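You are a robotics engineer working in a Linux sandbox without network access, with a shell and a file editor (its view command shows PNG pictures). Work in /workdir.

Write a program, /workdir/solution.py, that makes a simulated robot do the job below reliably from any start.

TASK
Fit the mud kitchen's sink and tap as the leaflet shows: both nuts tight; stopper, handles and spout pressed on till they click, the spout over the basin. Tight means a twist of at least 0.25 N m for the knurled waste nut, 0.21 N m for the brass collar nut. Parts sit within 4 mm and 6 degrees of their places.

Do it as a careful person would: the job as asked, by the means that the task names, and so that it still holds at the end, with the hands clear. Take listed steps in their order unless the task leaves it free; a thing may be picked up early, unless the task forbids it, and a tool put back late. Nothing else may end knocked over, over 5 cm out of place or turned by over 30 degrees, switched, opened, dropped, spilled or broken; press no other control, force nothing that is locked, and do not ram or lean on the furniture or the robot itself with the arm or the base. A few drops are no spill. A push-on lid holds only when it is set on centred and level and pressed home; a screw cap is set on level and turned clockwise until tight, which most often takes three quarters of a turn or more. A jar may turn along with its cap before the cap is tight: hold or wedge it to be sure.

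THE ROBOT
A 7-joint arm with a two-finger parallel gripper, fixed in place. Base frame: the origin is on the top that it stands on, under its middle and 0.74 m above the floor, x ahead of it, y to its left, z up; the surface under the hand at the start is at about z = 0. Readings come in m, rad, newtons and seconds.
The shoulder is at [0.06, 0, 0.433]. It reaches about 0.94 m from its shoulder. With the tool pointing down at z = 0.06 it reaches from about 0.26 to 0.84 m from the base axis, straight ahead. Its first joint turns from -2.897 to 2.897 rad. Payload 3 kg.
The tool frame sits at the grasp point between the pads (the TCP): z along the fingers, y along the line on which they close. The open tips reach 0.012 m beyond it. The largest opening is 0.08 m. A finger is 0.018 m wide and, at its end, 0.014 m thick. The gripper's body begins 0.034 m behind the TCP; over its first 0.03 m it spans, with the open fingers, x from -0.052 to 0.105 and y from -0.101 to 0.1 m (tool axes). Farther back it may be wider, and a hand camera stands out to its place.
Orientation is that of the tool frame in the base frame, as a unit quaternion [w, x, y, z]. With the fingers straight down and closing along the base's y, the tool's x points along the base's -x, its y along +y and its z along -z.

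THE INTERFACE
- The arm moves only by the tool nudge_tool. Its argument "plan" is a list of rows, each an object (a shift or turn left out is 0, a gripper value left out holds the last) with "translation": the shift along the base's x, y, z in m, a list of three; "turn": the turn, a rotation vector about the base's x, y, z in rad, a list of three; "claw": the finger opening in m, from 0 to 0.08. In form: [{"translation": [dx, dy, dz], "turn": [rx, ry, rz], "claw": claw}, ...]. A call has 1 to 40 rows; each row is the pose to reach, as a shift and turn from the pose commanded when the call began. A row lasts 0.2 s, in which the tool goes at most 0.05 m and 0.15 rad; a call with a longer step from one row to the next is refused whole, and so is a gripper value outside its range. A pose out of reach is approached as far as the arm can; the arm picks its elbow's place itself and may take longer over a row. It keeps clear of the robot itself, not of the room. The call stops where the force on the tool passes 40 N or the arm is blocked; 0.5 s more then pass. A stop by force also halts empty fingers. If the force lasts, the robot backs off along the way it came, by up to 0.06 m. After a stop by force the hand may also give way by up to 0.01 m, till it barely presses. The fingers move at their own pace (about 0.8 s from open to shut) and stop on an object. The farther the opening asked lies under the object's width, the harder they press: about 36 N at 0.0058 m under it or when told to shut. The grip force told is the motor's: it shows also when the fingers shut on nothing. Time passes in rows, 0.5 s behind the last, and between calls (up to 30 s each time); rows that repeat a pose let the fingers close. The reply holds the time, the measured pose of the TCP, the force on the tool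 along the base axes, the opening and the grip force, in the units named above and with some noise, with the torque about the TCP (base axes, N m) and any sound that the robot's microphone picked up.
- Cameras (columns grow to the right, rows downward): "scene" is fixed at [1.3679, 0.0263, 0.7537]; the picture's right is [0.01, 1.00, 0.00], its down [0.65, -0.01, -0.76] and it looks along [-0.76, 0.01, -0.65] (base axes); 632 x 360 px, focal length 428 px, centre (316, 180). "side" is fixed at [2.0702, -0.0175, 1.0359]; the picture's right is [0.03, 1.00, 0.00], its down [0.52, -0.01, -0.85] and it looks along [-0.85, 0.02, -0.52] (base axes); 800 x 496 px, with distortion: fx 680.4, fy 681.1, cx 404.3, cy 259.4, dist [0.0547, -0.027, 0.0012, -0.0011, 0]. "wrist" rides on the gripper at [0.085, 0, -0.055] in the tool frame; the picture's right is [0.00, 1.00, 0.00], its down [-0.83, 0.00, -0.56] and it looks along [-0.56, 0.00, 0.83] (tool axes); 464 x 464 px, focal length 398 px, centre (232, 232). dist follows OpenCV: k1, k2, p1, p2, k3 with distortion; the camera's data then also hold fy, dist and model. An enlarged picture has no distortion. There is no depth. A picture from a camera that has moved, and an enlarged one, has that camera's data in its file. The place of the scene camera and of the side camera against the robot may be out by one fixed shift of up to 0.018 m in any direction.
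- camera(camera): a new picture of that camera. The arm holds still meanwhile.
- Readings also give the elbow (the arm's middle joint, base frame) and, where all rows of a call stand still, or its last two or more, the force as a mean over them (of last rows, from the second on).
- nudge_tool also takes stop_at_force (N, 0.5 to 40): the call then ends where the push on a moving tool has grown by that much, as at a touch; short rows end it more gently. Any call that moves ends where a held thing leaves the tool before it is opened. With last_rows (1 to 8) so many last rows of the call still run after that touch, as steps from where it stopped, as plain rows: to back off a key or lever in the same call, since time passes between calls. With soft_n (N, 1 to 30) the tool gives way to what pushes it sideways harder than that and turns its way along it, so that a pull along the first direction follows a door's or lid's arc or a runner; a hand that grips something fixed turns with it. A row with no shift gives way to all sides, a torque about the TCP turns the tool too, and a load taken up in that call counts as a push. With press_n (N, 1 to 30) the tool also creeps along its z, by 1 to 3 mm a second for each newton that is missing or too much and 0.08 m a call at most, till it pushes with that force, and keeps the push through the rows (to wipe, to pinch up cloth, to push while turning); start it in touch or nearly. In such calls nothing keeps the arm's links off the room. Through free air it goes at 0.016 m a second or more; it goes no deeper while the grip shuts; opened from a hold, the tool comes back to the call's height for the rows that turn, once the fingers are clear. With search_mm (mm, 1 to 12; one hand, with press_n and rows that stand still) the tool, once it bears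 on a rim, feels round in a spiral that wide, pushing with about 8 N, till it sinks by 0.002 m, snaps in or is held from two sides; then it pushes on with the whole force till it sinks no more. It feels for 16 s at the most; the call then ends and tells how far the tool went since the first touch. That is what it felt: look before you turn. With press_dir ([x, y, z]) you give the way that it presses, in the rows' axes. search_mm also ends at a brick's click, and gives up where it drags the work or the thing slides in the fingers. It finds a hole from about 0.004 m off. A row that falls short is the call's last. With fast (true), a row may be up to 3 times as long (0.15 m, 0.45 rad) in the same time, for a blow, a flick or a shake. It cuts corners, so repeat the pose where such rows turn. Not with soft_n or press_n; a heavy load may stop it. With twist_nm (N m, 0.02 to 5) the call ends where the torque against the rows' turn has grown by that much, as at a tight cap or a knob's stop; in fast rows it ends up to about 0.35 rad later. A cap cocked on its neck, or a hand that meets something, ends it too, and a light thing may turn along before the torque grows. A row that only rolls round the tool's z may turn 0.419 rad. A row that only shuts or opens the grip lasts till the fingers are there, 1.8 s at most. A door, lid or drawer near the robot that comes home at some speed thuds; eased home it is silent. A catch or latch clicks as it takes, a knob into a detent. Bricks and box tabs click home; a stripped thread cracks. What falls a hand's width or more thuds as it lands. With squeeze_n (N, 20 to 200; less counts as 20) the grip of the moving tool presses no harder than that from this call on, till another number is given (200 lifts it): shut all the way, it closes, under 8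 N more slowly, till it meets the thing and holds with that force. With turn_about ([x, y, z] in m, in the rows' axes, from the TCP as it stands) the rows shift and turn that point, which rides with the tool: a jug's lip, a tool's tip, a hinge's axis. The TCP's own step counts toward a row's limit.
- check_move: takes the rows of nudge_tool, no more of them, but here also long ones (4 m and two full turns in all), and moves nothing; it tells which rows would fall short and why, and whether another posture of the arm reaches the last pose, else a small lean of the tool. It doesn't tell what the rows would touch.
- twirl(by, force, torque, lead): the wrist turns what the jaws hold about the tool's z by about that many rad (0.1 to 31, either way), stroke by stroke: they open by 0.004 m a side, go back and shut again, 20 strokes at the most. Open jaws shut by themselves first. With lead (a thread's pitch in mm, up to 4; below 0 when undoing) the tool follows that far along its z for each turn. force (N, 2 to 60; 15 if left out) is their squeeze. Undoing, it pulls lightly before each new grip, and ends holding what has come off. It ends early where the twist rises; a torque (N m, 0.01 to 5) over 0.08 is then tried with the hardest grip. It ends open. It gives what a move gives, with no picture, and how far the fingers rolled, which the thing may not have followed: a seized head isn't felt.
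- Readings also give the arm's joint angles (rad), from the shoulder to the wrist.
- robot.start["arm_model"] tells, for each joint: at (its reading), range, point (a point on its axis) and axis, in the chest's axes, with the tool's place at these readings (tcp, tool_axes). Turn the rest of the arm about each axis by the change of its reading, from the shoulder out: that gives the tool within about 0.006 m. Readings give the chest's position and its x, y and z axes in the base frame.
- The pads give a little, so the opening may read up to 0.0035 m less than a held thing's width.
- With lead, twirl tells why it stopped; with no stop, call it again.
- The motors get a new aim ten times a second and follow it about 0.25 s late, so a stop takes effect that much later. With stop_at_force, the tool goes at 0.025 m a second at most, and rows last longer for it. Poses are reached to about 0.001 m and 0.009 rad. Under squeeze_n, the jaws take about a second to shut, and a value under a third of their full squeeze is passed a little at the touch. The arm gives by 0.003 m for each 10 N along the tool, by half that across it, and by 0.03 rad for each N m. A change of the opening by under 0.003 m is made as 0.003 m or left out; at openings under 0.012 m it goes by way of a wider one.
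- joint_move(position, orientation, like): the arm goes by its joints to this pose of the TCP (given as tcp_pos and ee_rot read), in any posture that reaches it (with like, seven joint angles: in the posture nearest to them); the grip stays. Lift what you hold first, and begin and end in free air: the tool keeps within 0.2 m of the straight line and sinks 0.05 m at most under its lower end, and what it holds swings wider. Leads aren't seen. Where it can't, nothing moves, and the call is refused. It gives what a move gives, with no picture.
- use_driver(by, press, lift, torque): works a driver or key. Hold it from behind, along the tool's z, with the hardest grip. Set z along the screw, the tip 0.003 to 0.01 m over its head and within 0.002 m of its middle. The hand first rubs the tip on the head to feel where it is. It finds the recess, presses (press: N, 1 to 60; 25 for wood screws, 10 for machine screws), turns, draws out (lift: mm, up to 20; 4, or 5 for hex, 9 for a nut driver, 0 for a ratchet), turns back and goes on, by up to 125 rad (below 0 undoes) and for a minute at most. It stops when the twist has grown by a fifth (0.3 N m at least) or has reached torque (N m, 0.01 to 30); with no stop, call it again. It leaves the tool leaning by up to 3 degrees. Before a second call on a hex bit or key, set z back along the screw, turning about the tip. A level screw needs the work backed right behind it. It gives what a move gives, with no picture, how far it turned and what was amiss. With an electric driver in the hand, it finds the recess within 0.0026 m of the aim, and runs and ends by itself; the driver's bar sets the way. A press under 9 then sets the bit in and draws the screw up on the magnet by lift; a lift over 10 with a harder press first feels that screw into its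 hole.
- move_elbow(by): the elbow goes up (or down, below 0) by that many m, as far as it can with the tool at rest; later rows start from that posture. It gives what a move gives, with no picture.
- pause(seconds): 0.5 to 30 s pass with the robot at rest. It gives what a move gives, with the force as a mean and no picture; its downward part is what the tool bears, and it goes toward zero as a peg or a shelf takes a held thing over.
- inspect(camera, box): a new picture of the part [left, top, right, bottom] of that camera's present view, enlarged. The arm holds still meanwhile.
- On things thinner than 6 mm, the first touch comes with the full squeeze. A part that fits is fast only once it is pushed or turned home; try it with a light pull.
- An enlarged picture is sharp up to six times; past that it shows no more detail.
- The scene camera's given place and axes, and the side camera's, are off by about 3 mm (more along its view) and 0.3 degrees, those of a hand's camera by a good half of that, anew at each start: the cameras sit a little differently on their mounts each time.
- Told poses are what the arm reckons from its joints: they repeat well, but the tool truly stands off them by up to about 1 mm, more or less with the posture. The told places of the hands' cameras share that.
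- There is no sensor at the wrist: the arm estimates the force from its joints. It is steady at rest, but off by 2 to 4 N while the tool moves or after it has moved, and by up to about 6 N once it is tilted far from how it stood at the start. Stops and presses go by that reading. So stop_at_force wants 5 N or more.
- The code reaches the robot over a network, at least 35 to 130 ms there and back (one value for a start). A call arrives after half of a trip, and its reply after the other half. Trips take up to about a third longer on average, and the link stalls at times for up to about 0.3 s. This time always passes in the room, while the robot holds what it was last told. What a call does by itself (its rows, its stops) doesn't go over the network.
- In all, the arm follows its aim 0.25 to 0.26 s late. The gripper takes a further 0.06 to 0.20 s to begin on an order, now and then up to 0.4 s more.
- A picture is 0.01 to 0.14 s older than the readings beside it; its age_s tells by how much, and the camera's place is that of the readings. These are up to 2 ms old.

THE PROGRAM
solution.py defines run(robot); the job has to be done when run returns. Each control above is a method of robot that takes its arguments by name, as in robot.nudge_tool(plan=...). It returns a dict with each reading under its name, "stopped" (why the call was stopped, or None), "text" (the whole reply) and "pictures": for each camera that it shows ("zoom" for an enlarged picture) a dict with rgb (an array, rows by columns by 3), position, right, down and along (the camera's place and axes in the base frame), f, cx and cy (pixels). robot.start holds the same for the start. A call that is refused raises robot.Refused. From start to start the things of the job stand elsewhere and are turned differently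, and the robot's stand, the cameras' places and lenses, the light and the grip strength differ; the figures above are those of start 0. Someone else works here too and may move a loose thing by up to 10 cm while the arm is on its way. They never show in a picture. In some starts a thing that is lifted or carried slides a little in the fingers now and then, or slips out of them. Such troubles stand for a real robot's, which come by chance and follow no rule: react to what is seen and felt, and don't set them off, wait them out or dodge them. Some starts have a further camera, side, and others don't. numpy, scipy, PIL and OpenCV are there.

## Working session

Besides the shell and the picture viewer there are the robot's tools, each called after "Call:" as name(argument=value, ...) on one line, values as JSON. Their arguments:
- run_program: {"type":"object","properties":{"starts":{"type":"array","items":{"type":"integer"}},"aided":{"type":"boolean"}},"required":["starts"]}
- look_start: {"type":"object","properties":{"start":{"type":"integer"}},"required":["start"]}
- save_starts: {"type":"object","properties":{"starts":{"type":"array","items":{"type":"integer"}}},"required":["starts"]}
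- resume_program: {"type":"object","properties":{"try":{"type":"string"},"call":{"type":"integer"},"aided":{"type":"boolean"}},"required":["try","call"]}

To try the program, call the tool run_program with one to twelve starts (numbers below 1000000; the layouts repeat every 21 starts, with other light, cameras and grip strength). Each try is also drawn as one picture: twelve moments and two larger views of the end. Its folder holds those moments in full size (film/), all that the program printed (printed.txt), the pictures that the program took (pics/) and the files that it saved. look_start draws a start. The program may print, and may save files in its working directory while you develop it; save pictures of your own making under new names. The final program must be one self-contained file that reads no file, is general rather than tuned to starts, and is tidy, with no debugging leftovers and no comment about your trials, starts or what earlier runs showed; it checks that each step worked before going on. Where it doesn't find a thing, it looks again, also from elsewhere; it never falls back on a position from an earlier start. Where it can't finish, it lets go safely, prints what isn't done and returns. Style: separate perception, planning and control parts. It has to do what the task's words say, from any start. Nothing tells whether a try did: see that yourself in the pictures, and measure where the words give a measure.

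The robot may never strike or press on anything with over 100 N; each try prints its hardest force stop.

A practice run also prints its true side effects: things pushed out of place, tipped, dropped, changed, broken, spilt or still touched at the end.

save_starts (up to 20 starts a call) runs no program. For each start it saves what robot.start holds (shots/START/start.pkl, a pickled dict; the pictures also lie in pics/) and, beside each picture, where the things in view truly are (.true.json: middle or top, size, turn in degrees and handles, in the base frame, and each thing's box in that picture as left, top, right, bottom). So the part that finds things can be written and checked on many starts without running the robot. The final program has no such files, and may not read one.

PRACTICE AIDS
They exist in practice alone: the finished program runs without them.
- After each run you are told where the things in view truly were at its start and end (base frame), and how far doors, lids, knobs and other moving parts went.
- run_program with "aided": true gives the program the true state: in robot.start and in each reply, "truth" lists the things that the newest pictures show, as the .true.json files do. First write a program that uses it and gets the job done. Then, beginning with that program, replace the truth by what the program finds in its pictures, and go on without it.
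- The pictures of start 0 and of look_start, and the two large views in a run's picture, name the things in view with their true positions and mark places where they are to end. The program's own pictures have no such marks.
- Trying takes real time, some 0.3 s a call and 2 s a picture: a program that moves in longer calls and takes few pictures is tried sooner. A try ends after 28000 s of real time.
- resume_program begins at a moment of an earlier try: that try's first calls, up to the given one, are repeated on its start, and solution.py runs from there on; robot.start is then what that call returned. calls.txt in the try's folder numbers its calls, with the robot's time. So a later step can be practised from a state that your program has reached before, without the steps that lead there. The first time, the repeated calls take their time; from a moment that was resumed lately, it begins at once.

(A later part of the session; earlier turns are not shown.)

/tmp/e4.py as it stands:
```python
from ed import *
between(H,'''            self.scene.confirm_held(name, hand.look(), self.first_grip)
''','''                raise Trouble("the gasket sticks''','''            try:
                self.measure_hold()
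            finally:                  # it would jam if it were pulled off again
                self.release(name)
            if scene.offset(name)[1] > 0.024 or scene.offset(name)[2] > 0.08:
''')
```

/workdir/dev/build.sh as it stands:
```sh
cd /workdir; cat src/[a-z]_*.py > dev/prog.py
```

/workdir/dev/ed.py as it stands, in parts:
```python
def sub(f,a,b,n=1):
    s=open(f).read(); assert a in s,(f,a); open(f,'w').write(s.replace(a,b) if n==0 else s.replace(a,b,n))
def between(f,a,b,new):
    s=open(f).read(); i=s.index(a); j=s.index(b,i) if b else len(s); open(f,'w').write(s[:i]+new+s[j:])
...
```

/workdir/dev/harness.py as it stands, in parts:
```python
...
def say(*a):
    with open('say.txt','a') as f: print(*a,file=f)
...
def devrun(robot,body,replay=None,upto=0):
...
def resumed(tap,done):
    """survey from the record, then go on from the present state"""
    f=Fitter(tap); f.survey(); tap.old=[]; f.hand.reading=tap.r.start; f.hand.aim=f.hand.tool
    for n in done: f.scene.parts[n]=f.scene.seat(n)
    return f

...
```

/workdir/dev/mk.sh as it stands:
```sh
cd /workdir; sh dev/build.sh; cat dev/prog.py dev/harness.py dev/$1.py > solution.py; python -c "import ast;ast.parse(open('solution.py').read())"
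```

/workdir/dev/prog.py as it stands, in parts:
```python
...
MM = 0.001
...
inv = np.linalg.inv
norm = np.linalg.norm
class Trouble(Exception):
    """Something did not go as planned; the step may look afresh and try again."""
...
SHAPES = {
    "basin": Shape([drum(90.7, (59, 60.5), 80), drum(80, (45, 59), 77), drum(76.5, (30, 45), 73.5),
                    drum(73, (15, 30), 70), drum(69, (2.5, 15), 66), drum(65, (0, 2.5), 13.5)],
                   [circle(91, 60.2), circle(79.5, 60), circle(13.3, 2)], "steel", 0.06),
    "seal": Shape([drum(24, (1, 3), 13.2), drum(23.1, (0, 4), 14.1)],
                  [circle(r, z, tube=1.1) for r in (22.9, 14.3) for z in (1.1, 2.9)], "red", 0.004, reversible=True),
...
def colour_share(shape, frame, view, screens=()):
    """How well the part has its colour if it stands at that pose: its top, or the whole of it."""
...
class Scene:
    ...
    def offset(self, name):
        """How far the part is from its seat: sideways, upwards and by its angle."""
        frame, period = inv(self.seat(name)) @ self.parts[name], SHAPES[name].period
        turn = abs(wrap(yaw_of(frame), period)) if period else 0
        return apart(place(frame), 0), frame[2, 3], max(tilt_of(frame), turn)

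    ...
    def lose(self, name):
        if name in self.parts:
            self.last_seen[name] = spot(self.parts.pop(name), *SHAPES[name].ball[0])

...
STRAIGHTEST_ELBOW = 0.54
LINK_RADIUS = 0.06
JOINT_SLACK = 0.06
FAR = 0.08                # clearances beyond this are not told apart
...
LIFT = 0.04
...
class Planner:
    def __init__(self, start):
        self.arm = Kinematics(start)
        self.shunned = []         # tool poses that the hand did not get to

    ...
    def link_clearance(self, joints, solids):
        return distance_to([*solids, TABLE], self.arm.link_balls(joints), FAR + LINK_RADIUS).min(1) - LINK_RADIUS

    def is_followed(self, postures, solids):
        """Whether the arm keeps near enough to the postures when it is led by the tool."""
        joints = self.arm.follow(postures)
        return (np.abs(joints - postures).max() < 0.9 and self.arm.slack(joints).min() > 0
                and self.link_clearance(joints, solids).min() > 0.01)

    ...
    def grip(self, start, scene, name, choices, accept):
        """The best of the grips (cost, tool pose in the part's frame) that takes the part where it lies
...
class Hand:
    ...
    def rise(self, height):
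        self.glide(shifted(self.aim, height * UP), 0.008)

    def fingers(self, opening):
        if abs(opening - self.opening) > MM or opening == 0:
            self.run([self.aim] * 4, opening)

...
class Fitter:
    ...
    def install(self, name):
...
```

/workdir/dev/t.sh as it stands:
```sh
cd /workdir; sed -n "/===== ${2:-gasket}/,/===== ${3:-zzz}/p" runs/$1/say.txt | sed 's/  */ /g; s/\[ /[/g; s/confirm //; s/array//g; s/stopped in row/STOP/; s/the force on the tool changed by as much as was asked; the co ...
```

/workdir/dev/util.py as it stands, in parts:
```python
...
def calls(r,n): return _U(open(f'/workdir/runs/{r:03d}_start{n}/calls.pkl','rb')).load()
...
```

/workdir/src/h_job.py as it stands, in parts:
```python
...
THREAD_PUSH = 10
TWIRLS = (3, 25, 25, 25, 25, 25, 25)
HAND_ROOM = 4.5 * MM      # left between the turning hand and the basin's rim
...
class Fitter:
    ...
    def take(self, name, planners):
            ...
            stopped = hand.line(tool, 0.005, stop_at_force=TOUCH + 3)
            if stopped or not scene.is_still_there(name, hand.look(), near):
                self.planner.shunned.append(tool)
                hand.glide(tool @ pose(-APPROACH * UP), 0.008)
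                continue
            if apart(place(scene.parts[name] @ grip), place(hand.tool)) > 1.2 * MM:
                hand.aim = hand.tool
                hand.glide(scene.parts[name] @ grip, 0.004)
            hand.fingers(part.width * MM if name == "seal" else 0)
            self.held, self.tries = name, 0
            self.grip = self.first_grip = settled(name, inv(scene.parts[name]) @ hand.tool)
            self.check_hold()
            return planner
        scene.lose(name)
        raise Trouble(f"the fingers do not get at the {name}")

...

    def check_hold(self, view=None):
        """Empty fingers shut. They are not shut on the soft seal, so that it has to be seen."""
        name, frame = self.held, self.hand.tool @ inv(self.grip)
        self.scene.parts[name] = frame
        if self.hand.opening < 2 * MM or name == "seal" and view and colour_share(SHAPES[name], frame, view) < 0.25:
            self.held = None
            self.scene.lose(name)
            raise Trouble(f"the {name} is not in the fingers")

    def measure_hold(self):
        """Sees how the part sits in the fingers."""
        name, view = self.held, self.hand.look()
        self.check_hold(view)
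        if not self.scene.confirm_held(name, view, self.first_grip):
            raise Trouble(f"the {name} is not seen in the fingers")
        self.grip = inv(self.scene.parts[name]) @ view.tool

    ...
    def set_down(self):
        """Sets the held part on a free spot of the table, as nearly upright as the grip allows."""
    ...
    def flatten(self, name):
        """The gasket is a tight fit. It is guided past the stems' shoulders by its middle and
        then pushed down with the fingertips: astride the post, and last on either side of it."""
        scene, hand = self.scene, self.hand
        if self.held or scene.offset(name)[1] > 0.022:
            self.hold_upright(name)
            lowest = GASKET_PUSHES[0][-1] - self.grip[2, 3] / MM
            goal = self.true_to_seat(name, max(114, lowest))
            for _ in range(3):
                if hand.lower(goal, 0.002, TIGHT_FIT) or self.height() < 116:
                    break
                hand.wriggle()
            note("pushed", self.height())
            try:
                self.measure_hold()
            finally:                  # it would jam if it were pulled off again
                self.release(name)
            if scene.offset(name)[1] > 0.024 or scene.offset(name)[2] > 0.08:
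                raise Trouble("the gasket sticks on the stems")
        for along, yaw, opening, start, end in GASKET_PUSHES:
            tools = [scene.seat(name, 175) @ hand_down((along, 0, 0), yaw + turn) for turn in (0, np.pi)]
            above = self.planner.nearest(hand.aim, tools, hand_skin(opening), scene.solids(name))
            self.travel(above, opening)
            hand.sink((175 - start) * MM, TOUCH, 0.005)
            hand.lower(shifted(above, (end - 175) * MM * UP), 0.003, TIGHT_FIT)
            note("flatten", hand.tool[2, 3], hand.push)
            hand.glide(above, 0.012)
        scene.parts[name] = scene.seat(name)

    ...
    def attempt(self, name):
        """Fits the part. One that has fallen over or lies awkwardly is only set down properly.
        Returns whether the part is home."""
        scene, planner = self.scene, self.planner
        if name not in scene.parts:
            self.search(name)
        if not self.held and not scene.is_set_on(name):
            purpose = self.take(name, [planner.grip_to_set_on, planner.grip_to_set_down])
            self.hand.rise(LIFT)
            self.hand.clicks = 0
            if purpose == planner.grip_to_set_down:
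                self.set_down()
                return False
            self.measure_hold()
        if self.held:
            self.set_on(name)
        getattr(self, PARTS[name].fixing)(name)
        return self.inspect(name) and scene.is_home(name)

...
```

```bash
cd /workdir && sh dev/t.sh 057_start4 gasket bridge | head -70; echo; sh dev/t.sh 057_start16 "waste" stopper | head -70; cat dev/ed.py
```

```text
===== gasket
 157 4 t375 [432. -374.1 171.1] F [0.6, 0.6, 0.2] w 0.0559 
 158 11 t378 [291.2 -158.1 131.4] F [0.4, 1.8, 0.6] w 0.0559 
 159 joint 0 t380 [291.6 -158.3 129.9] F [1.8, 1.3, 0.1] w 0.0559 
 160 4 t381 [289.4 -157.1 79.2] F [-0.2, 1.5, -0.1] w 0.0559 
* 162 gasket sup 0.87 col 0.92 [292.4 -71.3 20. ] d [2.4 2. 0. ] r [0. 0. -0.005]
 163 3 t384 [288. -143.9 62.3] F [0.7, 1.0, 0.5] w 0.0559 
 164 9 {'saf': 10} t387 [289. -121.5 28.9] F [0.5, 1.5, -0.5] w 0.0559 
* 166 gasket sup 0.79 col 0.97 [292.5 -71.5 20. ] d [-0.2 -0.1 0. ] r [0. 0. 0.]
 167 4 t390 [289. -121.5 29. ] F [0.6, 1.6, -0.5] w 0.0374 
 168 6 t392 [289.4 -121.1 69.3] F [0.8, 3.0, -0.1] w 0.0374 
* 170 gasket sup 0.84 col 0.94 [291.8 -70.4 60.1] d [0.8 1.2 -0.1] r [-0.001 0.011 -0.003]
 171 17 t399 [297.7 -451.7 204.6] F [0.3, 2.1, -1.2] w 0.0374 
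 172 2 t400 [297.3 -451.9 174.9] F [1.2, 2.0, -1.6] w 0.0374 
* 174 gasket sup 0.87 col 0.89 [296.5 -400.5 166. ] d [0. 0. -0.] r [0.015 -0. -0.001]
 175 2 {'saf': 7} t403 [297.3 -451.7 167.5] F [0.3, 2.0, 0.4] w 0.0374 
 176 2 {'saf': 7} t404 [298.3 -451.2 160.6] F [1.5, 3.7, -0.7] w 0.0374 
 177 2 {'saf': 7} t405 [298. -451.4 153.5] F [1.1, 3.1, -0.3] w 0.0374 
 178 2 {'saf': 7} t406 [297.4 -452.4 146.9] F [1.1, 2.2, 0.3] w 0.0374 
 179 1 {'saf': 7} t407 [297.9 -451.1 144.7] F [0.2, 2.4, 0.6] w 0.0374 
 180 5 {'saf': 7} t409 [297.6 -451.2 141.4] F [0.3, 0.7, 0.3] w 0.0374  STOP 4: 
* 180 set on gasket 133.2329 [0.342 -0.085 1.233]
 181 4 t410 [297.7 -451.1 141.5] F [0.9, 1.4, 0.4] w 0.0562 
 182 11 {'saf': 15} t413 [297. -480.5 182.9] F [0.9, 2.5, -0.1] w 0.0562 
 183 10 t416 [294.7 -407.5 195.2] F [0.3, 1.3, 0.3] w 0.0562 
 184 1 t417 [296. -399.8 198.9] F [0.3, 1.3, 0.2] w 0.0562 
 185 joint 0 t418 [296.3 -400.5 198.6] F [0.2, 0.8, 0.2] w 0.0562 
* 187 gasket sup 0.93 col 0.81 [297.8 -400.5 132.9] d [-0.4 -0.9 -0.1] r [-0.007 -0.007 0.004]
 188 3 t421 [297.1 -401.3 179.1] F [0.0, 1.2, -0.1] w 0.0562 
 189 9 {'saf': 10} t423 [297.5 -400.5 139.4] F [1.0, 0.9, -0.6] w 0.0562 
* 191 gasket sup 0.85 col 0.86 [297.7 -400.2 133.4] d [0.3 0.1 0.4] r [-0.002 -0.004 0. ]
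 192 4 t427 [297.5 -400.5 139.5] F [2.0, 0.9, -0.6] w 0.037 
 193 1 {'saf': 15} t428 [297.5 -400.3 139.6] F [1.1, 4.4, 0.3] w 0.037 
 194 1 {'saf': 28} t428 [297.5 -400.3 139.5] F [3.0, 4.9, 4.2] w 0.037 
 195 1 {'saf': 28} t429 [297.4 -400.4 139.4] F [2.6, 6.8, 9.0] w 0.037 
 196 1 {'saf': 28} t430 [297.3 -400.7 138.9] F [4.9, 8.4, 13.1] w 0.037 
 197 1 {'saf': 28} t431 [297.4 -400.9 136.8] F [3.4, 6.1, 13.4] w 0.037 
 198 1 {'saf': 28} t432 [297. -400.9 135.2] F [3.7, 6.2, 13.8] w 0.037 
 199 1 {'saf': 28} t433 [296.9 -401. 133.2] F [3.6, 5.9, 14.2] w 0.037 
 200 1 {'saf': 28} t433 [296.7 -400.9 131.1] F [3.9, 6.3, 13.9] w 0.037 
 201 1 {'saf': 28} t434 [297.1 -400.7 128.6] F [4.1, 5.6, 14.6] w 0.037 
 202 1 {'saf': 28} t435 [296.7 -400.8 127.2] F [5.6, 6.4, 14.7] w 0.037 
 203 1 {'saf': 28} t436 [296.7 -400.8 127.1] F [1.8, 7.5, 19.2] w 0.037 
 204 1 {'saf': 28} t437 [296.8 -400.8 126.9] F [1.2, 8.7, 24.1] w 0.037 
 205 1 {'saf': 28} t438 [296.8 -400.8 126.8] F [2.3, 9.5, 29.5] w 0.037 
 206 1 {'saf': 28} t438 [296.8 -400.7 126.7] F [1.2, 11.4, 34.6] w 0.037 
 207 25 t444 [296.9 -399.6 117.1] F [4.4, 1.8, 8.0] w 0.037 
* 207 pushed 111.1135
* 209 gasket sup 0.92 col 0.92 [296. -399.6 111.6] d [-0.2 0.9 0.6] r [-0.029 0.072 0. ]
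 210 2 t447 [296.8 -399.6 117.1] F [5.7, 1.1, 4.8] w 0.037 
 211 4 t449 [296.8 -399.6 117.1] F [0.9, 0.1, -0.6] w 0.0559 
 212 11 {'saf': 15} t452 [294.5 -398.2 164.8] F [0.7, 1.1, 0.4] w 0.0559 
# the gasket sticks on the stems; trying again
 213 9 {'saf': 28} t454 [294.6 -397.6 204.2] F [1.0, 0.3, -0.5] w 0.0559 
 214 4 t456 [294.6 -397.6 204.2] F [0.9, 0.3, -0.5] w 0.034 
 215 2 t457 [294.8 -398.5 202. ] F [-0.3, 1.3, -0.2] w 0.034 
 216 32 t464 [296.7 -400.3 175. ] F [0.6, -0.6, -0.5] w 0.034 
 217 9 {'saf': 7} t467 [297.1 -400.7 135.3] F [0.9, 1.4, 0.4] w 0.034 
 218 1 {'saf': 28} t468 [296.7 -400.6 132.2] F [0.2, 2.4, -0.1] w 0.034 
 219 1 {'saf': 28} t468 [296.6 -400.6 130.9] F [0.0, 3.1, 4.1] w 0.0337 
 220 1 {'saf': 28} t469 [297.4 -400.9 129.1] F [-1.4, 2.4, 6.7] w 0.0337 
 221 1 {'saf': 28} t470 [297.3 -400.5 126.5] F [0.8, 1.1, 7.6] w 0.034 
 222 1 {'saf': 28} t471 [297.4 -400.9 124.1] F [1.8, 2.4, 9.9] w 0.0337 
 223 1 {'saf': 28} t472 [296.8 -400.7 121.1] F [1.7, -0.1, 8.1] w 0.034 
 224 1 {'saf': 28} t472 [297. -400.8 120.3] F [0.3, 0.0, 9.3] w 0.034 
* 224 flatten 0.1203 9.2987
 225 5 t474 [296.7 -400.3 174.5] F [-1.0, 0.5, -0.5] w 0.034 
 226 4 t476 [296.7 -400.4 174.6] F [0.2, 1.2, -0.1] w 0.0041 
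 227 2 t478 [296.8 -400.7 194.5] F [-0.7, 0.6, 0.2] w 0.0041 
 228 26 t483 [297.4 -368.7 204.9] F [0.3, 0.8, -0.1] w 0.0041 

===== waste nut
 92 4 t167 [410.3 -362.1 155.8] F [0.4, 0.9, -1.1] w 0.0621 
 93 19 t171 [202.1 -628.9 81.1] F [-0.4, -0.1, 0.2] w 0.0621 
* 95 waste nut sup 0.90 col 0.94 [200.1 -628.2 0. ] d [-1.8 -0.3 0. ] r [0. 0. 0.]
 96 3 t174 [200.5 -628.5 60.9] F [0.4, 0.0, -0.1] w 0.0621 
 97 8 {'saf': 10} t176 [200.5 -628. 21.3] F [1.1, -0.4, 0.2] w 0.0621 
* 99 waste nut sup 0.91 col 0.96 [199.9 -628.3 0. ] d [-0.2 -0.1 0. ] r [0. 0. 0.]
 100 4 t180 [200.5 -628. 21.4] F [1.1, -0.1, 0.4] w 0.0451 
 101 6 t182 [200. -627.7 60.2] F [0.1, -0.7, -1.8] w 0.0446 
* 103 waste nut sup 0.88 col 0.99 [199.3 -627.7 38.9] d [-0.2 0.5 -0.1] r [0. -0.004 -0. ]
 104 22 t189 [436.1 -352.2 140.3] F [1.2, -0.9, -0.5] w 0.0439 
 105 4 t191 [435.1 -351.2 88.1] F [0.0, 0.0, 0.5] w 0.0439 
* 107 waste nut sup 0.86 col 0.99 [434. -351. 66.7] d [-0.2 -0.1 0. ] r [-0.001 0.002 -0. ]
 108 1 {'saf': 7} t193 [435.7 -351.8 84.9] F [-0.2, 0.2, -0.1] w 0.0439 
 109 1 {'saf': 7} t194 [436.1 -350.5 81.3] F [0.9, -0.5, -0.4] w 0.0439 
 110 1 {'saf': 7} t195 [435. -351.4 78.2] F [0.1, 0.1, -1.3] w 0.0439 
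 111 1 {'saf': 7} t196 [434.7 -351. 75.1] F [0.0, 0.0, -0.1] w 0.0439 
 112 5 {'saf': 7} t197 [434.5 -350.8 69.1] F [0.2, -0.8, 0.9] w 0.0439  STOP 5: 
* 112 set on waste nut 47.6409 [-0.889 0.181 -3.359]
 113 20 {'saf': 25.10182810125392} t200 [434.5 -350.8 69. ] F [0.3, -0.6, 1.6] w 0.0439  STOP 13: 
 114 8 {'press_n': 10} t202 [434.5 -350.8 69. ] F [-3.1, 3.0, 9.9] w 0.0439 
 115 twirl 0 {'by': 3, 'force': 15, 'torque': 0.35, 'lead': 1.5} t211 [434.1 -351.6 64.9] F [0.8, -0.8, 0.6] w 0.0672  fingers rolled: 3.002
 116 1 t212 [434.3 -351.6 66.9] F [-0.5, -1.0, -0.4] w 0.0672 
 117 twirl 0 {'by': 25, 'force': 15, 'torque': 0.35, 'lead': 0.05} t255 [433.6 -350.6 63.3] F [0.2, -0.4, 0.8] w 0.0672  stopped: the force 
* 117 screwed waste nut 41.8391 the force on the tool passed its limit at 40 N 
 118 11 {'saf': 15} t258 [433.7 -350.4 113.2] F [-0.1, -0.8, -1.9] w 0.0672 
# the waste nut is not tight; trying again
 119 9 {'saf': 28} t260 [434.2 -349.6 153.5] F [0.1, -1.3, -0.8] w 0.0672 
 120 4 t262 [434.2 -349.7 153.3] F [0.1, -1.2, -0.7] w 0.0621 
 121 1 t263 [426. -351.1 138.1] F [0.1, -0.5, -0.9] w 0.0621 
 122 1 t264 [434.2 -350.4 123.1] F [-0.2, -0.2, -0.1] w 0.0621 
* 124 waste nut sup 0.93 col 0.99 [434.2 -351.1 43.8] d [0.7 0.4 1.9] r [0.002 -0.01 -0. ]
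 125 2 t266 [434.3 -350.5 104.6] F [0.9, -0.4, 0.2] w 0.0621 
 126 8 {'saf': 10} t268 [434. -351.3 65. ] F [0.3, -0.3, 0.6] w 0.0621 
* 128 waste nut sup 0.91 col 1.00 [434.4 -351. 44. ] d [-0.2 -0. 0.2] r [-0.003 0.001 0. ]
 129 4 t272 [433.7 -350.9 65. ] F [-2.2, 1.2, 0.5] w 0.0453 
 130 1 {'saf': 15} t272 [433.7 -350.9 65. ] F [-2.6, 3.4, 1.9] w 0.0453 
 131 twirl 0 {'by': 3, 'force': 15, 'torque': 0.35, 'lead': 0.05} t297 [433.8 -350.7 63.6] F [0.0, -0.6, -0.8] w 0.0685  fingers rolled: 3.0
 132 1 t298 [433.8 -350.7 66.8] F [-0.4, -0.5, -1.1] w 0.0685 
 133 twirl 0 {'by': 25, 'force': 15, 'torque': 0.35, 'lead': 0.05} t333 [434.1 -351.6 65.5] F [-0.1, 0.1, -0.6] w 0.069  fingers rolled: 3.1
* 133 screwed waste nut 44.4876 the twist at the wrist rose to the torque asked for
 134 10 {'saf': 15} t335 [433.9 -350.7 116. ] F [0.4, 0.3, -1.4] w 0.069 
 135 2 t336 [433.7 -331.4 141.9] F [-0.1, -0.4, -2.0] w 0.069 
 136 1 t338 [433.1 -324.2 165. ] F [0.1, -0.8, -0.2] w 0.08 
 137 joint 0 t339 [432.6 -324.9 165.7] F [1.0, -1.4, -0.3] w 0.08 
* 139 waste nut sup 0.84 col 0.99 [434.6 -350.4 43.1] d [0.3 0.5 -3.9] r [0.006 0.004 -0. ]
* 139 inspect waste nut [0.001 0. 0.007]
# the waste nut is fitted
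===== stopper
def sub(f,a,b,n=1):
    s=open(f).read(); assert a in s,(f,a); open(f,'w').write(s.replace(a,b) if n==0 else s.replace(a,b,n))
def between(f,a,b,new):
    s=open(f).read(); i=s.index(a); j=s.index(b,i) if b else len(s); open(f,'w').write(s[:i]+new+s[j:])
A,B,C,D,E,G,H=['/workdir/src/'+x for x in ('a_geometry.py','b_world.py','c_perception.py','d_finders.py','e_planning.py','g_control.py','h_job.py')]
```

```bash
cd /workdir/dev && cat > /tmp/ed1.py <<'E'
from ed import *
sub(H,'''            hand.fingers(part.width * MM if name == "seal" else 0)
''','''            by_its_rim = name == "seal" and abs(grip[2, 1]) < 0.3
            hand.fingers(part.width * MM if by_its_rim else 0)
''')
between(H,'    def check_hold(','    def measure_hold(','''    def check_hold(self, view=None):
        """Empty fingers shut. The soft seal tells them nothing, so that it has to be seen."""
        name, frame = self.held, self.hand.tool @ inv(self.grip)
        self.scene.parts[name] = frame
        if name == "seal":
            empty = view is not None and colour_share(SHAPES[name], frame, view) < 0.25
        else:
            empty = self.hand.opening < 2 * MM
        if empty:
            self.held = None
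            self.scene.lose(name)
            raise Trouble(f"the {name} is not in the fingers")

''')
sub(H,'''            self.hand.rise(LIFT)
            self.hand.clicks = 0
            if purpose == planner.grip_to_set_down:
                self.set_down()
''','''            taken_at = self.hand.aim
            self.hand.rise(LIFT)
            self.hand.clicks = 0
            if purpose == planner.grip_to_set_down:
                planner.shunned.append(taken_at)      # should the part stay behind, another grip is tried
                self.set_down()
''')
sub(E,'# tool poses that the hand did not get to','# tool poses that have not served')
sub(H,'TWIRLS = (3, 25, 25, 25, 25, 25, 25)','TWIRLS = [3] + [10] * 12')
sub(H,'scene.offset(name)[2] > 0.08:','scene.offset(name)[2] > 0.12:')
sub(E,'LINK_RADIUS = 0.06\n','LINK_RADIUS = 0.066\n')
sub(E,'self.link_clearance(joints, solids).min() > 0.01)','self.link_clearance(joints, solids).min() > 4 * MM)')
E
PYTHONPATH=. python /tmp/ed1.py; sh mk.sh r1; cat r1.py e4.py e10.py e6.py; grep -n "except Trouble as trouble" -A3 ../src/h_job.py | tail -8
```

```text
_run=run
_inst=Fitter.install
def _install(s,name): say('=====',name); _inst(s,name)
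Fitter.install=_install
def body(tap): _run(tap)
def run(robot): devrun(robot,body)
def body(tap):
    f=resumed(tap,list(PARTS)[4:]); say('===== spout'); f.install('spout')
def run(robot): devrun(robot,body,'/workdir/runs/038_start6/calls.pkl',60)
"""injected drops at the worktop's wall"""
import random as _rnd
def body(tap):
    f=Fitter(tap); f.survey(); rg=_rnd.Random(SEED+int(abs(f.scene.worktop[0,3])*1e6)); armed=set(DROPS)
    h=f.hand; set_on=f.set_on; W=f.scene.worktop
    def bad(name):
        if name not in armed: return set_on(name)
        armed.discard(name); side=np.sign((inv(W)@h.tool)[1,3]); half={'seal':24,'waste nut':23,'stopper':17,'gasket':19,'bridge':19,'collar nut':16,'spout':14}.get(name,22)
        p=np.array([rg.uniform(-90,30),side*(160+half+rg.uniform(4,12)),max(40,82-f.grip[2,3]/MM)])*MM
        tools=[W@level(p+(0,0,dz),a)@f.grip for dz in (0,.015,.03,.05) for a in (np.arange(0,6.2,np.pi/4) if name=='seal' else (0,np.pi))]
        try: t=tools[f.planner.choose([(30*t[2,3],[t]) for t in tools],hand_skin(h.opening+.012),f.scene.solids(name),0.002)]; f.travel(t)
        except (Trouble,TypeError) as e: say('EV nodrop',e); return set_on(name)
        say('EV drop',name,np.round(p*1e3)); h.run([h.aim]*4,min(0.08,h.opening+0.012)); h.rise(0.05); h.run([h.aim]*5,0.0434 if name=='seal' else 0)
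        raise Trouble('dropped')
    f.set_on=bad
    for name in NAMES:
        say('=====',name)
        try: f.install(name); say('EV fitted',name)
        except Trouble as t: say('EV FAILED',name,t); f.give_up()
def run(robot): devrun(robot,body)
"""injected drops: the first carry of each part ends by opening the fingers on the way"""
import random as _rnd
def body(tap):
    f=Fitter(tap); f.survey(); rg=_rnd.Random(SEED+int(abs(f.scene.worktop[0,3])*1e6)); armed={n for n in DROPS}
    h=f.hand; follow=h.follow
    def bad_follow(tools,gaps,claw=None):
        if f.held in armed and len(tools)>5:
            armed.discard(f.held); k=max(1,int(len(tools)*rg.uniform(0.0,FAR_SHARE))); follow(tools[:k],gaps,claw)
            h.aim=h.tool; t=h.aim@pose(turn=(rg.gauss(0,.08),rg.gauss(0,.25),0)); h.run([blend(h.aim,t,s/6) for s in range(1,7)])
            say('EV drop',f.held,np.round(place(inv(f.scene.worktop)@h.tool)*1e3)); h.run([h.aim]*4,min(0.08,h.opening+0.02)); h.run([h.aim]*5,0.0434 if f.held=='seal' else 0)
            raise Trouble('dropped')
        follow(tools,gaps,claw)
    h.follow=bad_follow
    for name in NAMES:
        say('=====',name)
        try: f.install(name); say('EV fitted',name)
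        except Trouble as t: say('EV FAILED',name,t); f.give_up()
def run(robot): devrun(robot,body)
460:            except Trouble as trouble:
461-                print(trouble)
462-
463-
--
471:    except Trouble as trouble:
472-        print(f"{trouble}; not done: {', '.join(to_do)}")
473-        fitter.give_up()
```

```bash
cd /workdir/dev && cat > e12.py <<'E'
LINK_RADIUS=0.06
def body(tap):
    f=resumed(tap,['basin']); f.scene.parts.pop('seal'); f.scene.last_seen['seal']=np.array([.35,-.8,.02]); say('===== seal'); f.install('seal')
def run(robot): devrun(robot,body,'/workdir/runs/057_start18/calls.pkl',60)
E
sh mk.sh e12; sed -n 100,130p ../runs/057_start18/calls.txt | cut -c1-120
```

```text
100 197.7 s nudge_tool
101 198.9 s pause
102 199.0 s camera
103 203.5 s nudge_tool
104 204.6 s pause
105 204.6 s camera
106 209.3 s nudge_tool
107 210.6 s joint_move
108 211.6 s pause
109 211.7 s camera
110 228.5 s nudge_tool
111 230.1 s joint_move
112 231.2 s pause
113 231.2 s camera
114 236.3 s nudge_tool
115 240.9 s nudge_tool
116 242.0 s pause
117 242.0 s camera
118 247.0 s nudge_tool
119 248.1 s pause
120 248.1 s camera
121 253.3 s nudge_tool
122 254.3 s pause
123 254.4 s camera
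124 272.0 s nudge_tool
125 273.9 s nudge_tool
126 275.2 s nudge_tool
127 276.2 s pause
128 276.3 s camera
129 277.7 s nudge_tool
130 280.4 s nudge_tool
```

Call:
resume_program(try="057_start18", call=113, aided=true)

```text
start 18: the program ran to its end; ended at 596 s after 152 calls; force stops 0; side effects: none; picture: runs/058_start18/film.png
truly, at the start (base frame, m): small steel basin middle [0.446, -0.655, 0.031], turned 81.0 degrees; red waste seal middle [0.282, -0.637, 0.018], turned 94.0 degrees; black tap gasket middle [0.278, -0.048, 0.023], turned 61.0 degrees; chrome tap bridge middle [0.42, -0.051, 0.01], turned 97.0 degrees; knurled waste nut middle [0.222, -0.724, 0.009], turned 92.0 degrees; black sink stopper middle [0.235, -0.793, 0.015], turned 127.0 degrees; brass collar nut middle [0.536, -0.144, 0.007], turned 60.0 degrees; red tap handle middle [0.495, -0.05, 0.013], turned 75.0 degrees; blue tap handle middle [0.51, 0.1, 0.013], turned 88.0 degrees; swan neck spout middle [0.264, 0.027, 0.069], turned -29.0 degrees; tap parts board middle [0.27, -0.021, 0.015], turned 61.0 degrees; leaflet middle [0.119, -0.392, 0.133], turned 89.0 degrees
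truly, at the end (base frame, m): small steel basin middle [0.434, -0.351, 0.067], turned 125.0 degrees; red waste seal middle [0.434, -0.349, 0.05], turned 134.0 degrees; black tap gasket middle [0.278, -0.048, 0.023], turned 61.0 degrees; chrome tap bridge middle [0.42, -0.051, 0.01], turned 97.0 degrees; knurled waste nut middle [0.222, -0.724, 0.009], turned 92.0 degrees; black sink stopper middle [0.235, -0.793, 0.015], turned 127.0 degrees; brass collar nut middle [0.536, -0.144, 0.007], turned 60.0 degrees; red tap handle middle [0.495, -0.05, 0.013], turned 75.0 degrees; blue tap handle middle [0.51, 0.1, 0.013], turned 88.0 degrees; swan neck spout middle [0.264, 0.027, 0.069], turned -29.0 degrees; leaflet middle [0.099, -0.391, 0.133], turned 91.0 degrees; ribbed seal rest middle [0.282, -0.638, 0.008], turned 94.0 degrees; tap parts board middle [0.27, -0.021, 0.015], turned 61.0 degrees
```

```bash
cd /workdir && sh dev/t.sh 058_start18 seal | cut -c1-150| head -120
```

```text
===== seal
 35 4 t263 [365.5 -764.5 356.2] F [3.3, 1.7, 0.6] w 0.08 
 38 22 t269 [353.8 -775.8 235.6] F [1.4, 0.7, -2.4] w 0.08 
 39 21 t274 [327.3 -789.4 139.5] F [2.3, 1.5, -4.0] w 0.08 
 42 21 t280 [331.6 -751.5 131.3] F [1.8, 1.0, -0.3] w 0.08 
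 45 21 t286 [360.6 -777.8 139.8] F [2.0, 2.1, -0.8] w 0.08 
* 47 stray seal 0.81 mid [350.1 -800.6 22.5] tilt 92 true [350.0, -801.0, 22.0] tilt 91
 48 4 t304 [360.6 -777.7 139.5] F [1.6, 2.5, -1.3] w 0.065 
 49 6 t306 [340.5 -778.2 91.6] F [2.3, 1.0, -0.9] w 0.065 
 50 3 t307 [338.9 -762.7 77.7] F [1.3, 1.8, -1.4] w 0.065 
* 52 seal sup 0.79 col 0.53 [352.3 -801. 22.5] d [0. 0.1 -0.3] r [-0.006 -0. -0. ]
 53 3 t310 [343.5 -775.4 62.2] F [2.3, 1.3, -1.5] w 0.065 
 54 9 {'saf': 10} t312 [349.1 -801.1 37.6] F [3.4, 0.5, -0.3] w 0.065  the forearm leant on something, up to 26 N STOP 9: the arm was blocke
 55 7 t314 [341.2 -761.8 76. ] F [1.9, 1.4, -2.5] w 0.065  the forearm leant on something, up to 12 N
 56 1 t318 [340. -764.1 78.1] F [2.8, 1.7, -1.9] w 0.065 
* 58 seal sup 0.76 col 0.53 [352.2 -801. 22.5] d [-0. 0. 0.1] r [0.001 0. 0. ]
 59 2 t320 [343.1 -776.4 62.3] F [3.1, 0.8, -1.2] w 0.065 
 60 8 {'saf': 10} t322 [349.2 -799.2 36.3] F [2.1, 1.3, -1.9] w 0.065  the forearm leant on something, up to 18 N STOP 8: the arm was blocke
 61 7 t324 [341. -763.5 77.5] F [3.2, 1.0, -2.2] w 0.065 
 62 1 t327 [339.8 -763. 78.1] F [3.6, 0.6, -2.1] w 0.065 
* 64 seal sup 0.82 col 0.50 [352.1 -801. 22.5] d [-0. -0.1 0.1] r [0. 0. 0.]
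 65 3 t330 [343.1 -776.3 63.2] F [1.8, 1.1, -1.2] w 0.065 
 66 9 {'saf': 10} t332 [348.9 -799.3 36. ] F [2.2, 0.8, -1.2] w 0.065  the forearm leant on something, up to 13 N STOP 9: the arm was blocke
 67 7 t334 [340.3 -761.8 76.6] F [1.9, 1.1, -2.1] w 0.065  the forearm leant on something, up to 7 N
 68 1 t337 [339.6 -763.8 77.7] F [2.7, 1.6, -2.2] w 0.065 
* 70 seal sup 0.82 col 0.50 [352.1 -801. 22.5] d [-0. -0. 0.] r [-0.002 -0. -0. ]
 71 3 t340 [343. -776.3 63.1] F [2.1, 1.3, -1.2] w 0.065 
 72 9 {'saf': 10} t342 [350.2 -798.4 34.9] F [1.6, 1.2, -1.6] w 0.065  the forearm leant on something, up to 15 N STOP 9: the arm was blocke
 73 8 t344 [340.4 -763.7 78.2] F [2.5, 0.2, -1.4] w 0.065 
# the fingers do not get at the seal; trying again
 74 9 {'saf': 28} t347 [339.8 -763.8 117.8] F [1.7, 1.2, -1.7] w 0.065 
 75 9 t349 [351. -761.7 356.2] F [2.9, 0.0, -1.7] w 0.08 
 78 22 t356 [329. -784.7 251.3] F [0.8, -0.1, -1.4] w 0.08 
 79 23 t361 [326.2 -788.1 148.9] F [2.1, 0.0, -1.2] w 0.08 
 80 3 t362 [326.9 -787.5 139.7] F [2.8, 0.2, -2.0] w 0.08 
 83 21 t368 [332.3 -751.3 131.1] F [2.0, 1.4, -0.3] w 0.08 
 86 21 t374 [359.8 -776.2 140.1] F [1.8, 1.0, -0.5] w 0.08 
* 88 stray seal 0.82 mid [350.2 -800.2 23.1] tilt 92 true [350.0, -801.0, 22.0] tilt 91
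 89 4 t393 [359.8 -776. 139.8] F [1.8, 1.0, -0.6] w 0.065 
 90 6 t394 [340.2 -777.6 92.1] F [2.4, -0.2, -1.4] w 0.065 
 91 3 t396 [340. -763.2 79. ] F [1.3, -0.9, -2.4] w 0.065 
* 93 seal sup 0.80 col 0.49 [351.9 -801.1 23.1] d [-0. -0.5 0.1] r [-0.007 0. -0. ]
 94 3 t398 [344.1 -776. 63.2] F [1.3, 0.6, -1.6] w 0.065 
 95 9 {'saf': 10} t401 [350.1 -800.1 35.7] F [2.4, 1.6, -2.3] w 0.065  the forearm leant on something, up to 14 N STOP 9: the arm was blocke
 96 8 t403 [340.6 -763.2 77.6] F [2.7, 0.6, -3.7] w 0.065  the forearm leant on something, up to 4 N
 97 1 t406 [340. -763.5 78.7] F [2.2, 1.0, -3.4] w 0.065 
* 99 seal sup 0.79 col 0.50 [352.2 -800.9 23.1] d [0. 0.2 -0.2] r [0.001 -0. 0. ]
 100 2 t408 [343.2 -775. 63. ] F [1.6, 2.3, -1.7] w 0.065 
 101 9 {'saf': 10} t411 [350.2 -800.8 37.8] F [2.7, 1.9, -1.5] w 0.065  the forearm leant on something, up to 42 N hardest press of base, tr
 102 8 t413 [340.2 -763.3 78.8] F [2.8, 1.2, -1.9] w 0.065  hardest press of base, trunk or arm so far: 41 N
 103 1 t416 [340.4 -763.5 77.5] F [2.2, 1.8, -2.1] w 0.065  hardest press of base, trunk or arm so far: 41 N
* 105 seal sup 0.76 col 0.47 [352.1 -801. 23.1] d [-0. -0.1 0.1] r [0.003 0. 0. ]
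 106 3 t418 [343.2 -776.2 63.2] F [2.2, 2.5, -1.0] w 0.065  hardest press of base, trunk or arm so far: 41 N
 107 8 {'saf': 10} t421 [351.8 -802.5 38.8] F [1.9, 1.5, -2.0] w 0.065  the forearm leant on something, up to 41 N hardest press of base, tr
 108 8 t423 [340.1 -763.8 79.2] F [2.0, 0.5, -2.0] w 0.065  hardest press of base, trunk or arm so far: 41 N
 109 1 t426 [339. -763. 78.2] F [3.0, -0.1, -2.1] w 0.065  hardest press of base, trunk or arm so far: 41 N
* 111 seal sup 0.81 col 0.53 [352.2 -800.9 23.1] d [0. 0.1 -0. ] r [-0.001 -0. -0. ]
 112 2 t429 [343.1 -775.9 63.6] F [1.1, 1.4, -1.9] w 0.065  hardest press of base, trunk or arm so far: 41 N
 113 9 {'saf': 10} t431 [349.3 -800.1 32.9] F [1.4, 1.2, -2.6] w 0.065  the forearm leant on something, up to 4 N hardest press of base, tru
* 115 seal sup 0.81 col 0.61 [354.1 -800. 23.1] d [0. 1.2 -1.7] r [-0.003 -0. -0. ]
 116 1 t433 [352.3 -799.7 32.2] F [3.2, 0.7, -1.8] w 0.065  the forearm leant on something, up to 7 N hardest press of base, trunk or arm so
 117 4 t435 [352.1 -799.7 31.9] F [2.2, 0.6, -3.0] w 0.004  hardest press of base, trunk or arm so far: 41 N
 118 6 t437 [352.2 -799.9 72.4] F [3.3, 1.3, -1.7] w 0.004  hardest press of base, trunk or arm so far: 41 N
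 119 40 t446 [390.5 -738.6 60.4] F [1.6, 1.4, -0.7] w 0.004  hardest press of base, trunk or arm so far: 41 N
 120 32 t453 [441.3 -649.4 65.7] F [0.9, 2.7, -1.6] w 0.004  hardest press of base, trunk or arm so far: 41 N
 121 14 {'saf': 7} t456 [441.3 -650.3 29.6] F [0.9, 1.6, -0.9] w 0.004  hardest press of base, trunk or arm so far: 41 N STOP 14: 
* 121 set down seal 0.9899 0.2672 [0.444 -0.655 0.023 1. ]
 122 4 t458 [441.4 -649.8 32.8] F [1.5, 0.8, -1.9] w 0.034  hardest press of base, trunk or arm so far: 41 N
 123 11 {'saf': 15} t460 [427.7 -651.5 81.2] F [2.2, 0.8, -1.8] w 0.034  hardest press of base, trunk or arm so far: 41 N
 124 21 t465 [474. -628.4 356.8] F [0.8, 3.0, -1.0] w 0.0799  hardest press of base, trunk or arm so far: 41 N
 127 24 t472 [461. -644.9 189.2] F [1.3, 1.0, 0.3] w 0.0799  hardest press of base, trunk or arm so far: 41 N
 128 9 t475 [449.7 -654.3 138.8] F [0.1, 0.8, -1.3] w 0.0799  hardest press of base, trunk or arm so far: 41 N
 131 17 t480 [413.1 -643.1 138.9] F [0.7, 1.4, -1.2] w 0.0799  hardest press of base, trunk or arm so far: 41 N
 134 17 t485 [410.2 -688.6 139.7] F [1.6, 2.4, -0.8] w 0.0799  hardest press of base, trunk or arm so far: 41 N
 135 joint 0 t486 [410.5 -688.7 139.6] F [0.8, 1.9, -1.1] w 0.0799  hardest press of base, trunk or arm so far: 41 N
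* 137 stray seal 0.94 mid [425.9 -665.9 3.1] tilt 1 true [427.0, -667.0, 2.0] tilt 180
 138 4 t505 [410.4 -688.6 139.3] F [0.9, 1.9, -1.2] w 0.0649  hardest press of base, trunk or arm so far: 41 N
 139 2 t506 [425.6 -665.8 72.9] F [-0.2, 0.6, -1.4] w 0.0649  hardest press of base, trunk or arm so far: 41 N
* 141 seal sup 0.12 col 0.00 [429.2 -664.5 0. ] d [3.4 0.5 0. ] r [0. 0. -0.]
# the seal is no longer where it was; trying again
 142 8 {'saf': 28} t510 [425.7 -665.7 112.8] F [0.2, 1.7, 0.0] w 0.0649  hardest press of base, trunk or arm so far: 41 N
 143 8 t512 [427.2 -627.2 356.6] F [1.9, 0.8, -1.2] w 0.0799  hardest press of base, trunk or arm so far: 41 N
 146 25 t519 [424. -619.3 234. ] F [1.6, 2.4, -1.3] w 0.0799  hardest press of base, trunk or arm so far: 41 N
 147 21 t524 [428.1 -590.3 139. ] F [1.2, 1.5, -0.8] w 0.0799  hardest press of base, trunk or arm so far: 41 N
 148 joint 0 t525 [428.2 -590.8 139.2] F [1.7, 1.3, -1.5] w 0.0799  hardest press of base, trunk or arm so far: 41 N
 151 27 t533 [387. -569.4 140. ] F [0.3, 1.6, -0.4] w 0.0799  hardest press of base, trunk or arm so far: 41 N
 152 joint 0 t534 [387.9 -569.6 139.4] F [1.0, 2.2, -1.4] w 0.0799  hardest press of base, trunk or arm so far: 41 N
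 155 28 t542 [385.4 -615.2 139.8] F [1.2, 2.0, -0.2] w 0.0799  hardest press of base, trunk or arm so far: 41 N
 156 joint 0 t543 [385.3 -615.5 139.3] F [1.6, 1.2, -0.6] w 0.0799  hardest press of base, trunk or arm so far: 41 N
* 158 stray seal 0.92 mid [400.3 -591.6 2.5] tilt 179 true [401.0, -592.0, 2.0] tilt 180
 159 4 t562 [385.2 -615.5 139.2] F [1.5, 1.1, -0.6] w 0.0649  hardest press of base, trunk or arm so far: 41 N
 160 4 t564 [399.1 -594.7 82.4] F [1.2, 2.5, -0.9] w 0.0649  hardest press of base, trunk or arm so far: 41 N
 161 1 t564 [400.2 -591.7 73.1] F [1.5, 2.6, -0.8] w 0.0649  hardest press of base, trunk or arm so far: 41 N
* 163 seal sup 0.91 col 0.80 [400.8 -591.2 0. ] d [0.4 -0.3 0. ] r [0. 0. 0.]
 164 3 t567 [401.3 -591.1 53. ] F [1.5, 2.2, -1.4] w 0.0649  hardest press of base, trunk or arm so far: 41 N
 165 9 {'saf': 10} t570 [401.2 -590.8 13. ] F [1.2, 1.8, -2.5] w 0.0649  hardest press of base, trunk or arm so far: 41 N
* 167 seal sup 0.91 col 0.89 [401.2 -590.9 0. ] d [0.4 -0.4 0. ] r [0. 0. 0.]
 168 4 t573 [401.1 -590.8 13.1] F [1.2, 1.4, -2.0] w 0.0432  hardest press of base, trunk or arm so far: 41 N
 169 6 t575 [400.8 -590.9 52.4] F [2.1, 2.0, -2.0] w 0.0432  hardest press of base, trunk or arm so far: 41 N
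* 171 seal sup 0.83 col 0.84 [400.9 -591.3 40.6] d [-0.4 0.1 0.2] r [0.004 0.001 -3.139]
 172 15 t580 [433.6 -349.3 143.4] F [1.0, 2.3, -0.6] w 0.0432  hardest press of base, trunk or arm so far: 41 N
 173 4 t582 [432.9 -348.5 78.6] F [1.7, 1.7, -0.3] w 0.0432  hardest press of base, trunk or arm so far: 41 N
* 175 seal sup 0.86 col 0.86 [432.7 -348.8 65.5] d [-0.2 0. -0.1] r [-0.001 -0.003 0. ]
 176 1 {'saf': 7} t584 [432.8 -348.8 75.4] F [1.6, 1.8, -0.1] w 0.0432  hardest press of base, trunk or arm so far: 41 N
 177 1 {'saf': 7} t585 [433.6 -348.8 71.7] F [0.8, 2.3, -1.3] w 0.0432  hardest press of base, trunk or arm so far: 41 N
 178 1 {'saf': 7} t586 [433.1 -348.9 68.5] F [1.2, 1.6, -0.9] w 0.0432  hardest press of base, trunk or arm so far: 41 N
 179 1 {'saf': 7} t587 [433. -348.9 65.4] F [1.0, 1.5, -0.9] w 0.0432  hardest press of base, trunk or arm so far: 41 N
 180 4 {'saf': 7} t588 [432.9 -348.9 62.9] F [1.0, 1.8, -0.8] w 0.0432  hardest press of base, trunk or arm so far: 41 N
* 180 set on seal 49.8719 [0.189 -0.102 -0.128]
 181 4 t590 [433.1 -348.9 62.9] F [1.2, 1.6, -1.5] w 0.0652  hardest press of base, trunk or arm so far: 41 N
 182 10 {'saf': 15} t592 [433.3 -348. 112.9] F [0.5, 1.6, -1.1] w 0.0652  hardest press of base, trunk or arm so far: 41 N
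 183 3 t594 [423.5 -373.7 151.2] F [0.8, 2.2, -1.4] w 0.0652  hardest press of base, trunk or arm so far: 41 N
 184 1 t595 [422.3 -375.7 156.2] F [0.1, 1.7, -0.9] w 0.08  hardest press of base, trunk or arm so far: 41 N
* 186 seal sup 0.89 col 0.84 [432.8 -348.8 47.5] d [-0.2 0.2 3.2] r [0.04 -0.01 0. ]
* 186 inspect seal [0. 0.009 0.041]
real time 359
```

```bash
cd /workdir/dev && cat > s3.py <<'E'
from util import *
import os,re
for dname in sorted(glob.glob('/workdir/runs/05[578]_start*')):
    r,n=map(int,re.findall(r'(\d+)_start(\d+)',dname)[0])
    d=calls(r,n); last=None; out=[]
    for i,(nm,k,rep) in enumerate([('s',0,d['start'])]+d['calls']):
        if isinstance(rep,Exception): continue
        tt=rep.get('truth')
        if not tt: continue
        tt=tt['things'] if isinstance(tt,dict) else tt
        for t in tt:
            if t['name']=='leaflet':
                c=np.array(t['centre'])
                if last is None or norm(c-last)>0.0015: out.append((i,(c*1e3).round().tolist(),t['yaw'])); last=c
                li=i
    print(r,n,out,li)
E
python s3.py
```

```text
55 0 [(12, [343.0, -255.0, 133.0], 146.0)] 428
55 10 [(8, [605.0, 35.0, 133.0], -173.0)] 514
55 11 [(1, [415.0, 78.0, 133.0], 177.0)] 481
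55 12 [(0, [415.0, 17.0, 133.0], -174.0)] 436
55 13 [(8, [381.0, 52.0, 133.0], 177.0)] 429
55 14 [(0, [447.0, 48.0, 133.0], -170.0)] 461
55 16 [(20, [25.0, -440.0, 133.0], 84.0)] 447
55 3 [(11, [330.0, -246.0, 133.0], 150.0)] 467
55 4 [(0, [74.0, -390.0, 133.0], 91.0)] 324
55 5 [(11, [305.0, -238.0, 133.0], 144.0)] 445
55 7 [(11, [330.0, -236.0, 133.0], 120.0)] 501
55 9 [(0, [60.0, -384.0, 133.0], 77.0)] 421
57 1 [(0, [81.0, -482.0, 133.0], 100.0)] 414
57 10 [(8, [605.0, 35.0, 133.0], -173.0)] 401
57 11 [(1, [415.0, 78.0, 133.0], 177.0)] 483
57 15 [(0, [330.0, -233.0, 133.0], 132.0)] 433
57 16 [(21, [25.0, -440.0, 133.0], 84.0)] 428
57 17 [(0, [590.0, -145.0, 133.0], 178.0)] 459
57 18 [(0, [119.0, -392.0, 133.0], 89.0), (131, [117.0, -392.0, 133.0], 89.0), (137, [115.0, -392.0, 133.0], 89.0), (149, [112.0, -392.0, 133.0], 90.0), (177, [104.0, -390.0, 133.0], 92.0), (238, [98.0, -389.0, 133.0], 93.0), (329, [96.0, -388.0, 133.0], 93.0), (389, [94.0, -388.0, 133.0], 93.0)] 574
57 19 [(15, [69.0, -450.0, 133.0], 78.0)] 458
57 2 [(14, [77.0, -448.0, 133.0], 99.0)] 467
57 4 [(0, [74.0, -390.0, 133.0], 91.0)] 469
57 7 [(11, [330.0, -236.0, 133.0], 120.0)] 469
57 8 [(0, [451.0, 82.0, 133.0], -167.0)] 432
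58 18 [(0, [119.0, -392.0, 133.0], 89.0), (61, [117.0, -392.0, 133.0], 89.0), (73, [115.0, -392.0, 133.0], 90.0), (102, [110.0, -392.0, 133.0], 91.0), (108, [102.0, -392.0, 133.0], 91.0), (119, [99.0, -391.0, 133.0], 91.0)] 186
```

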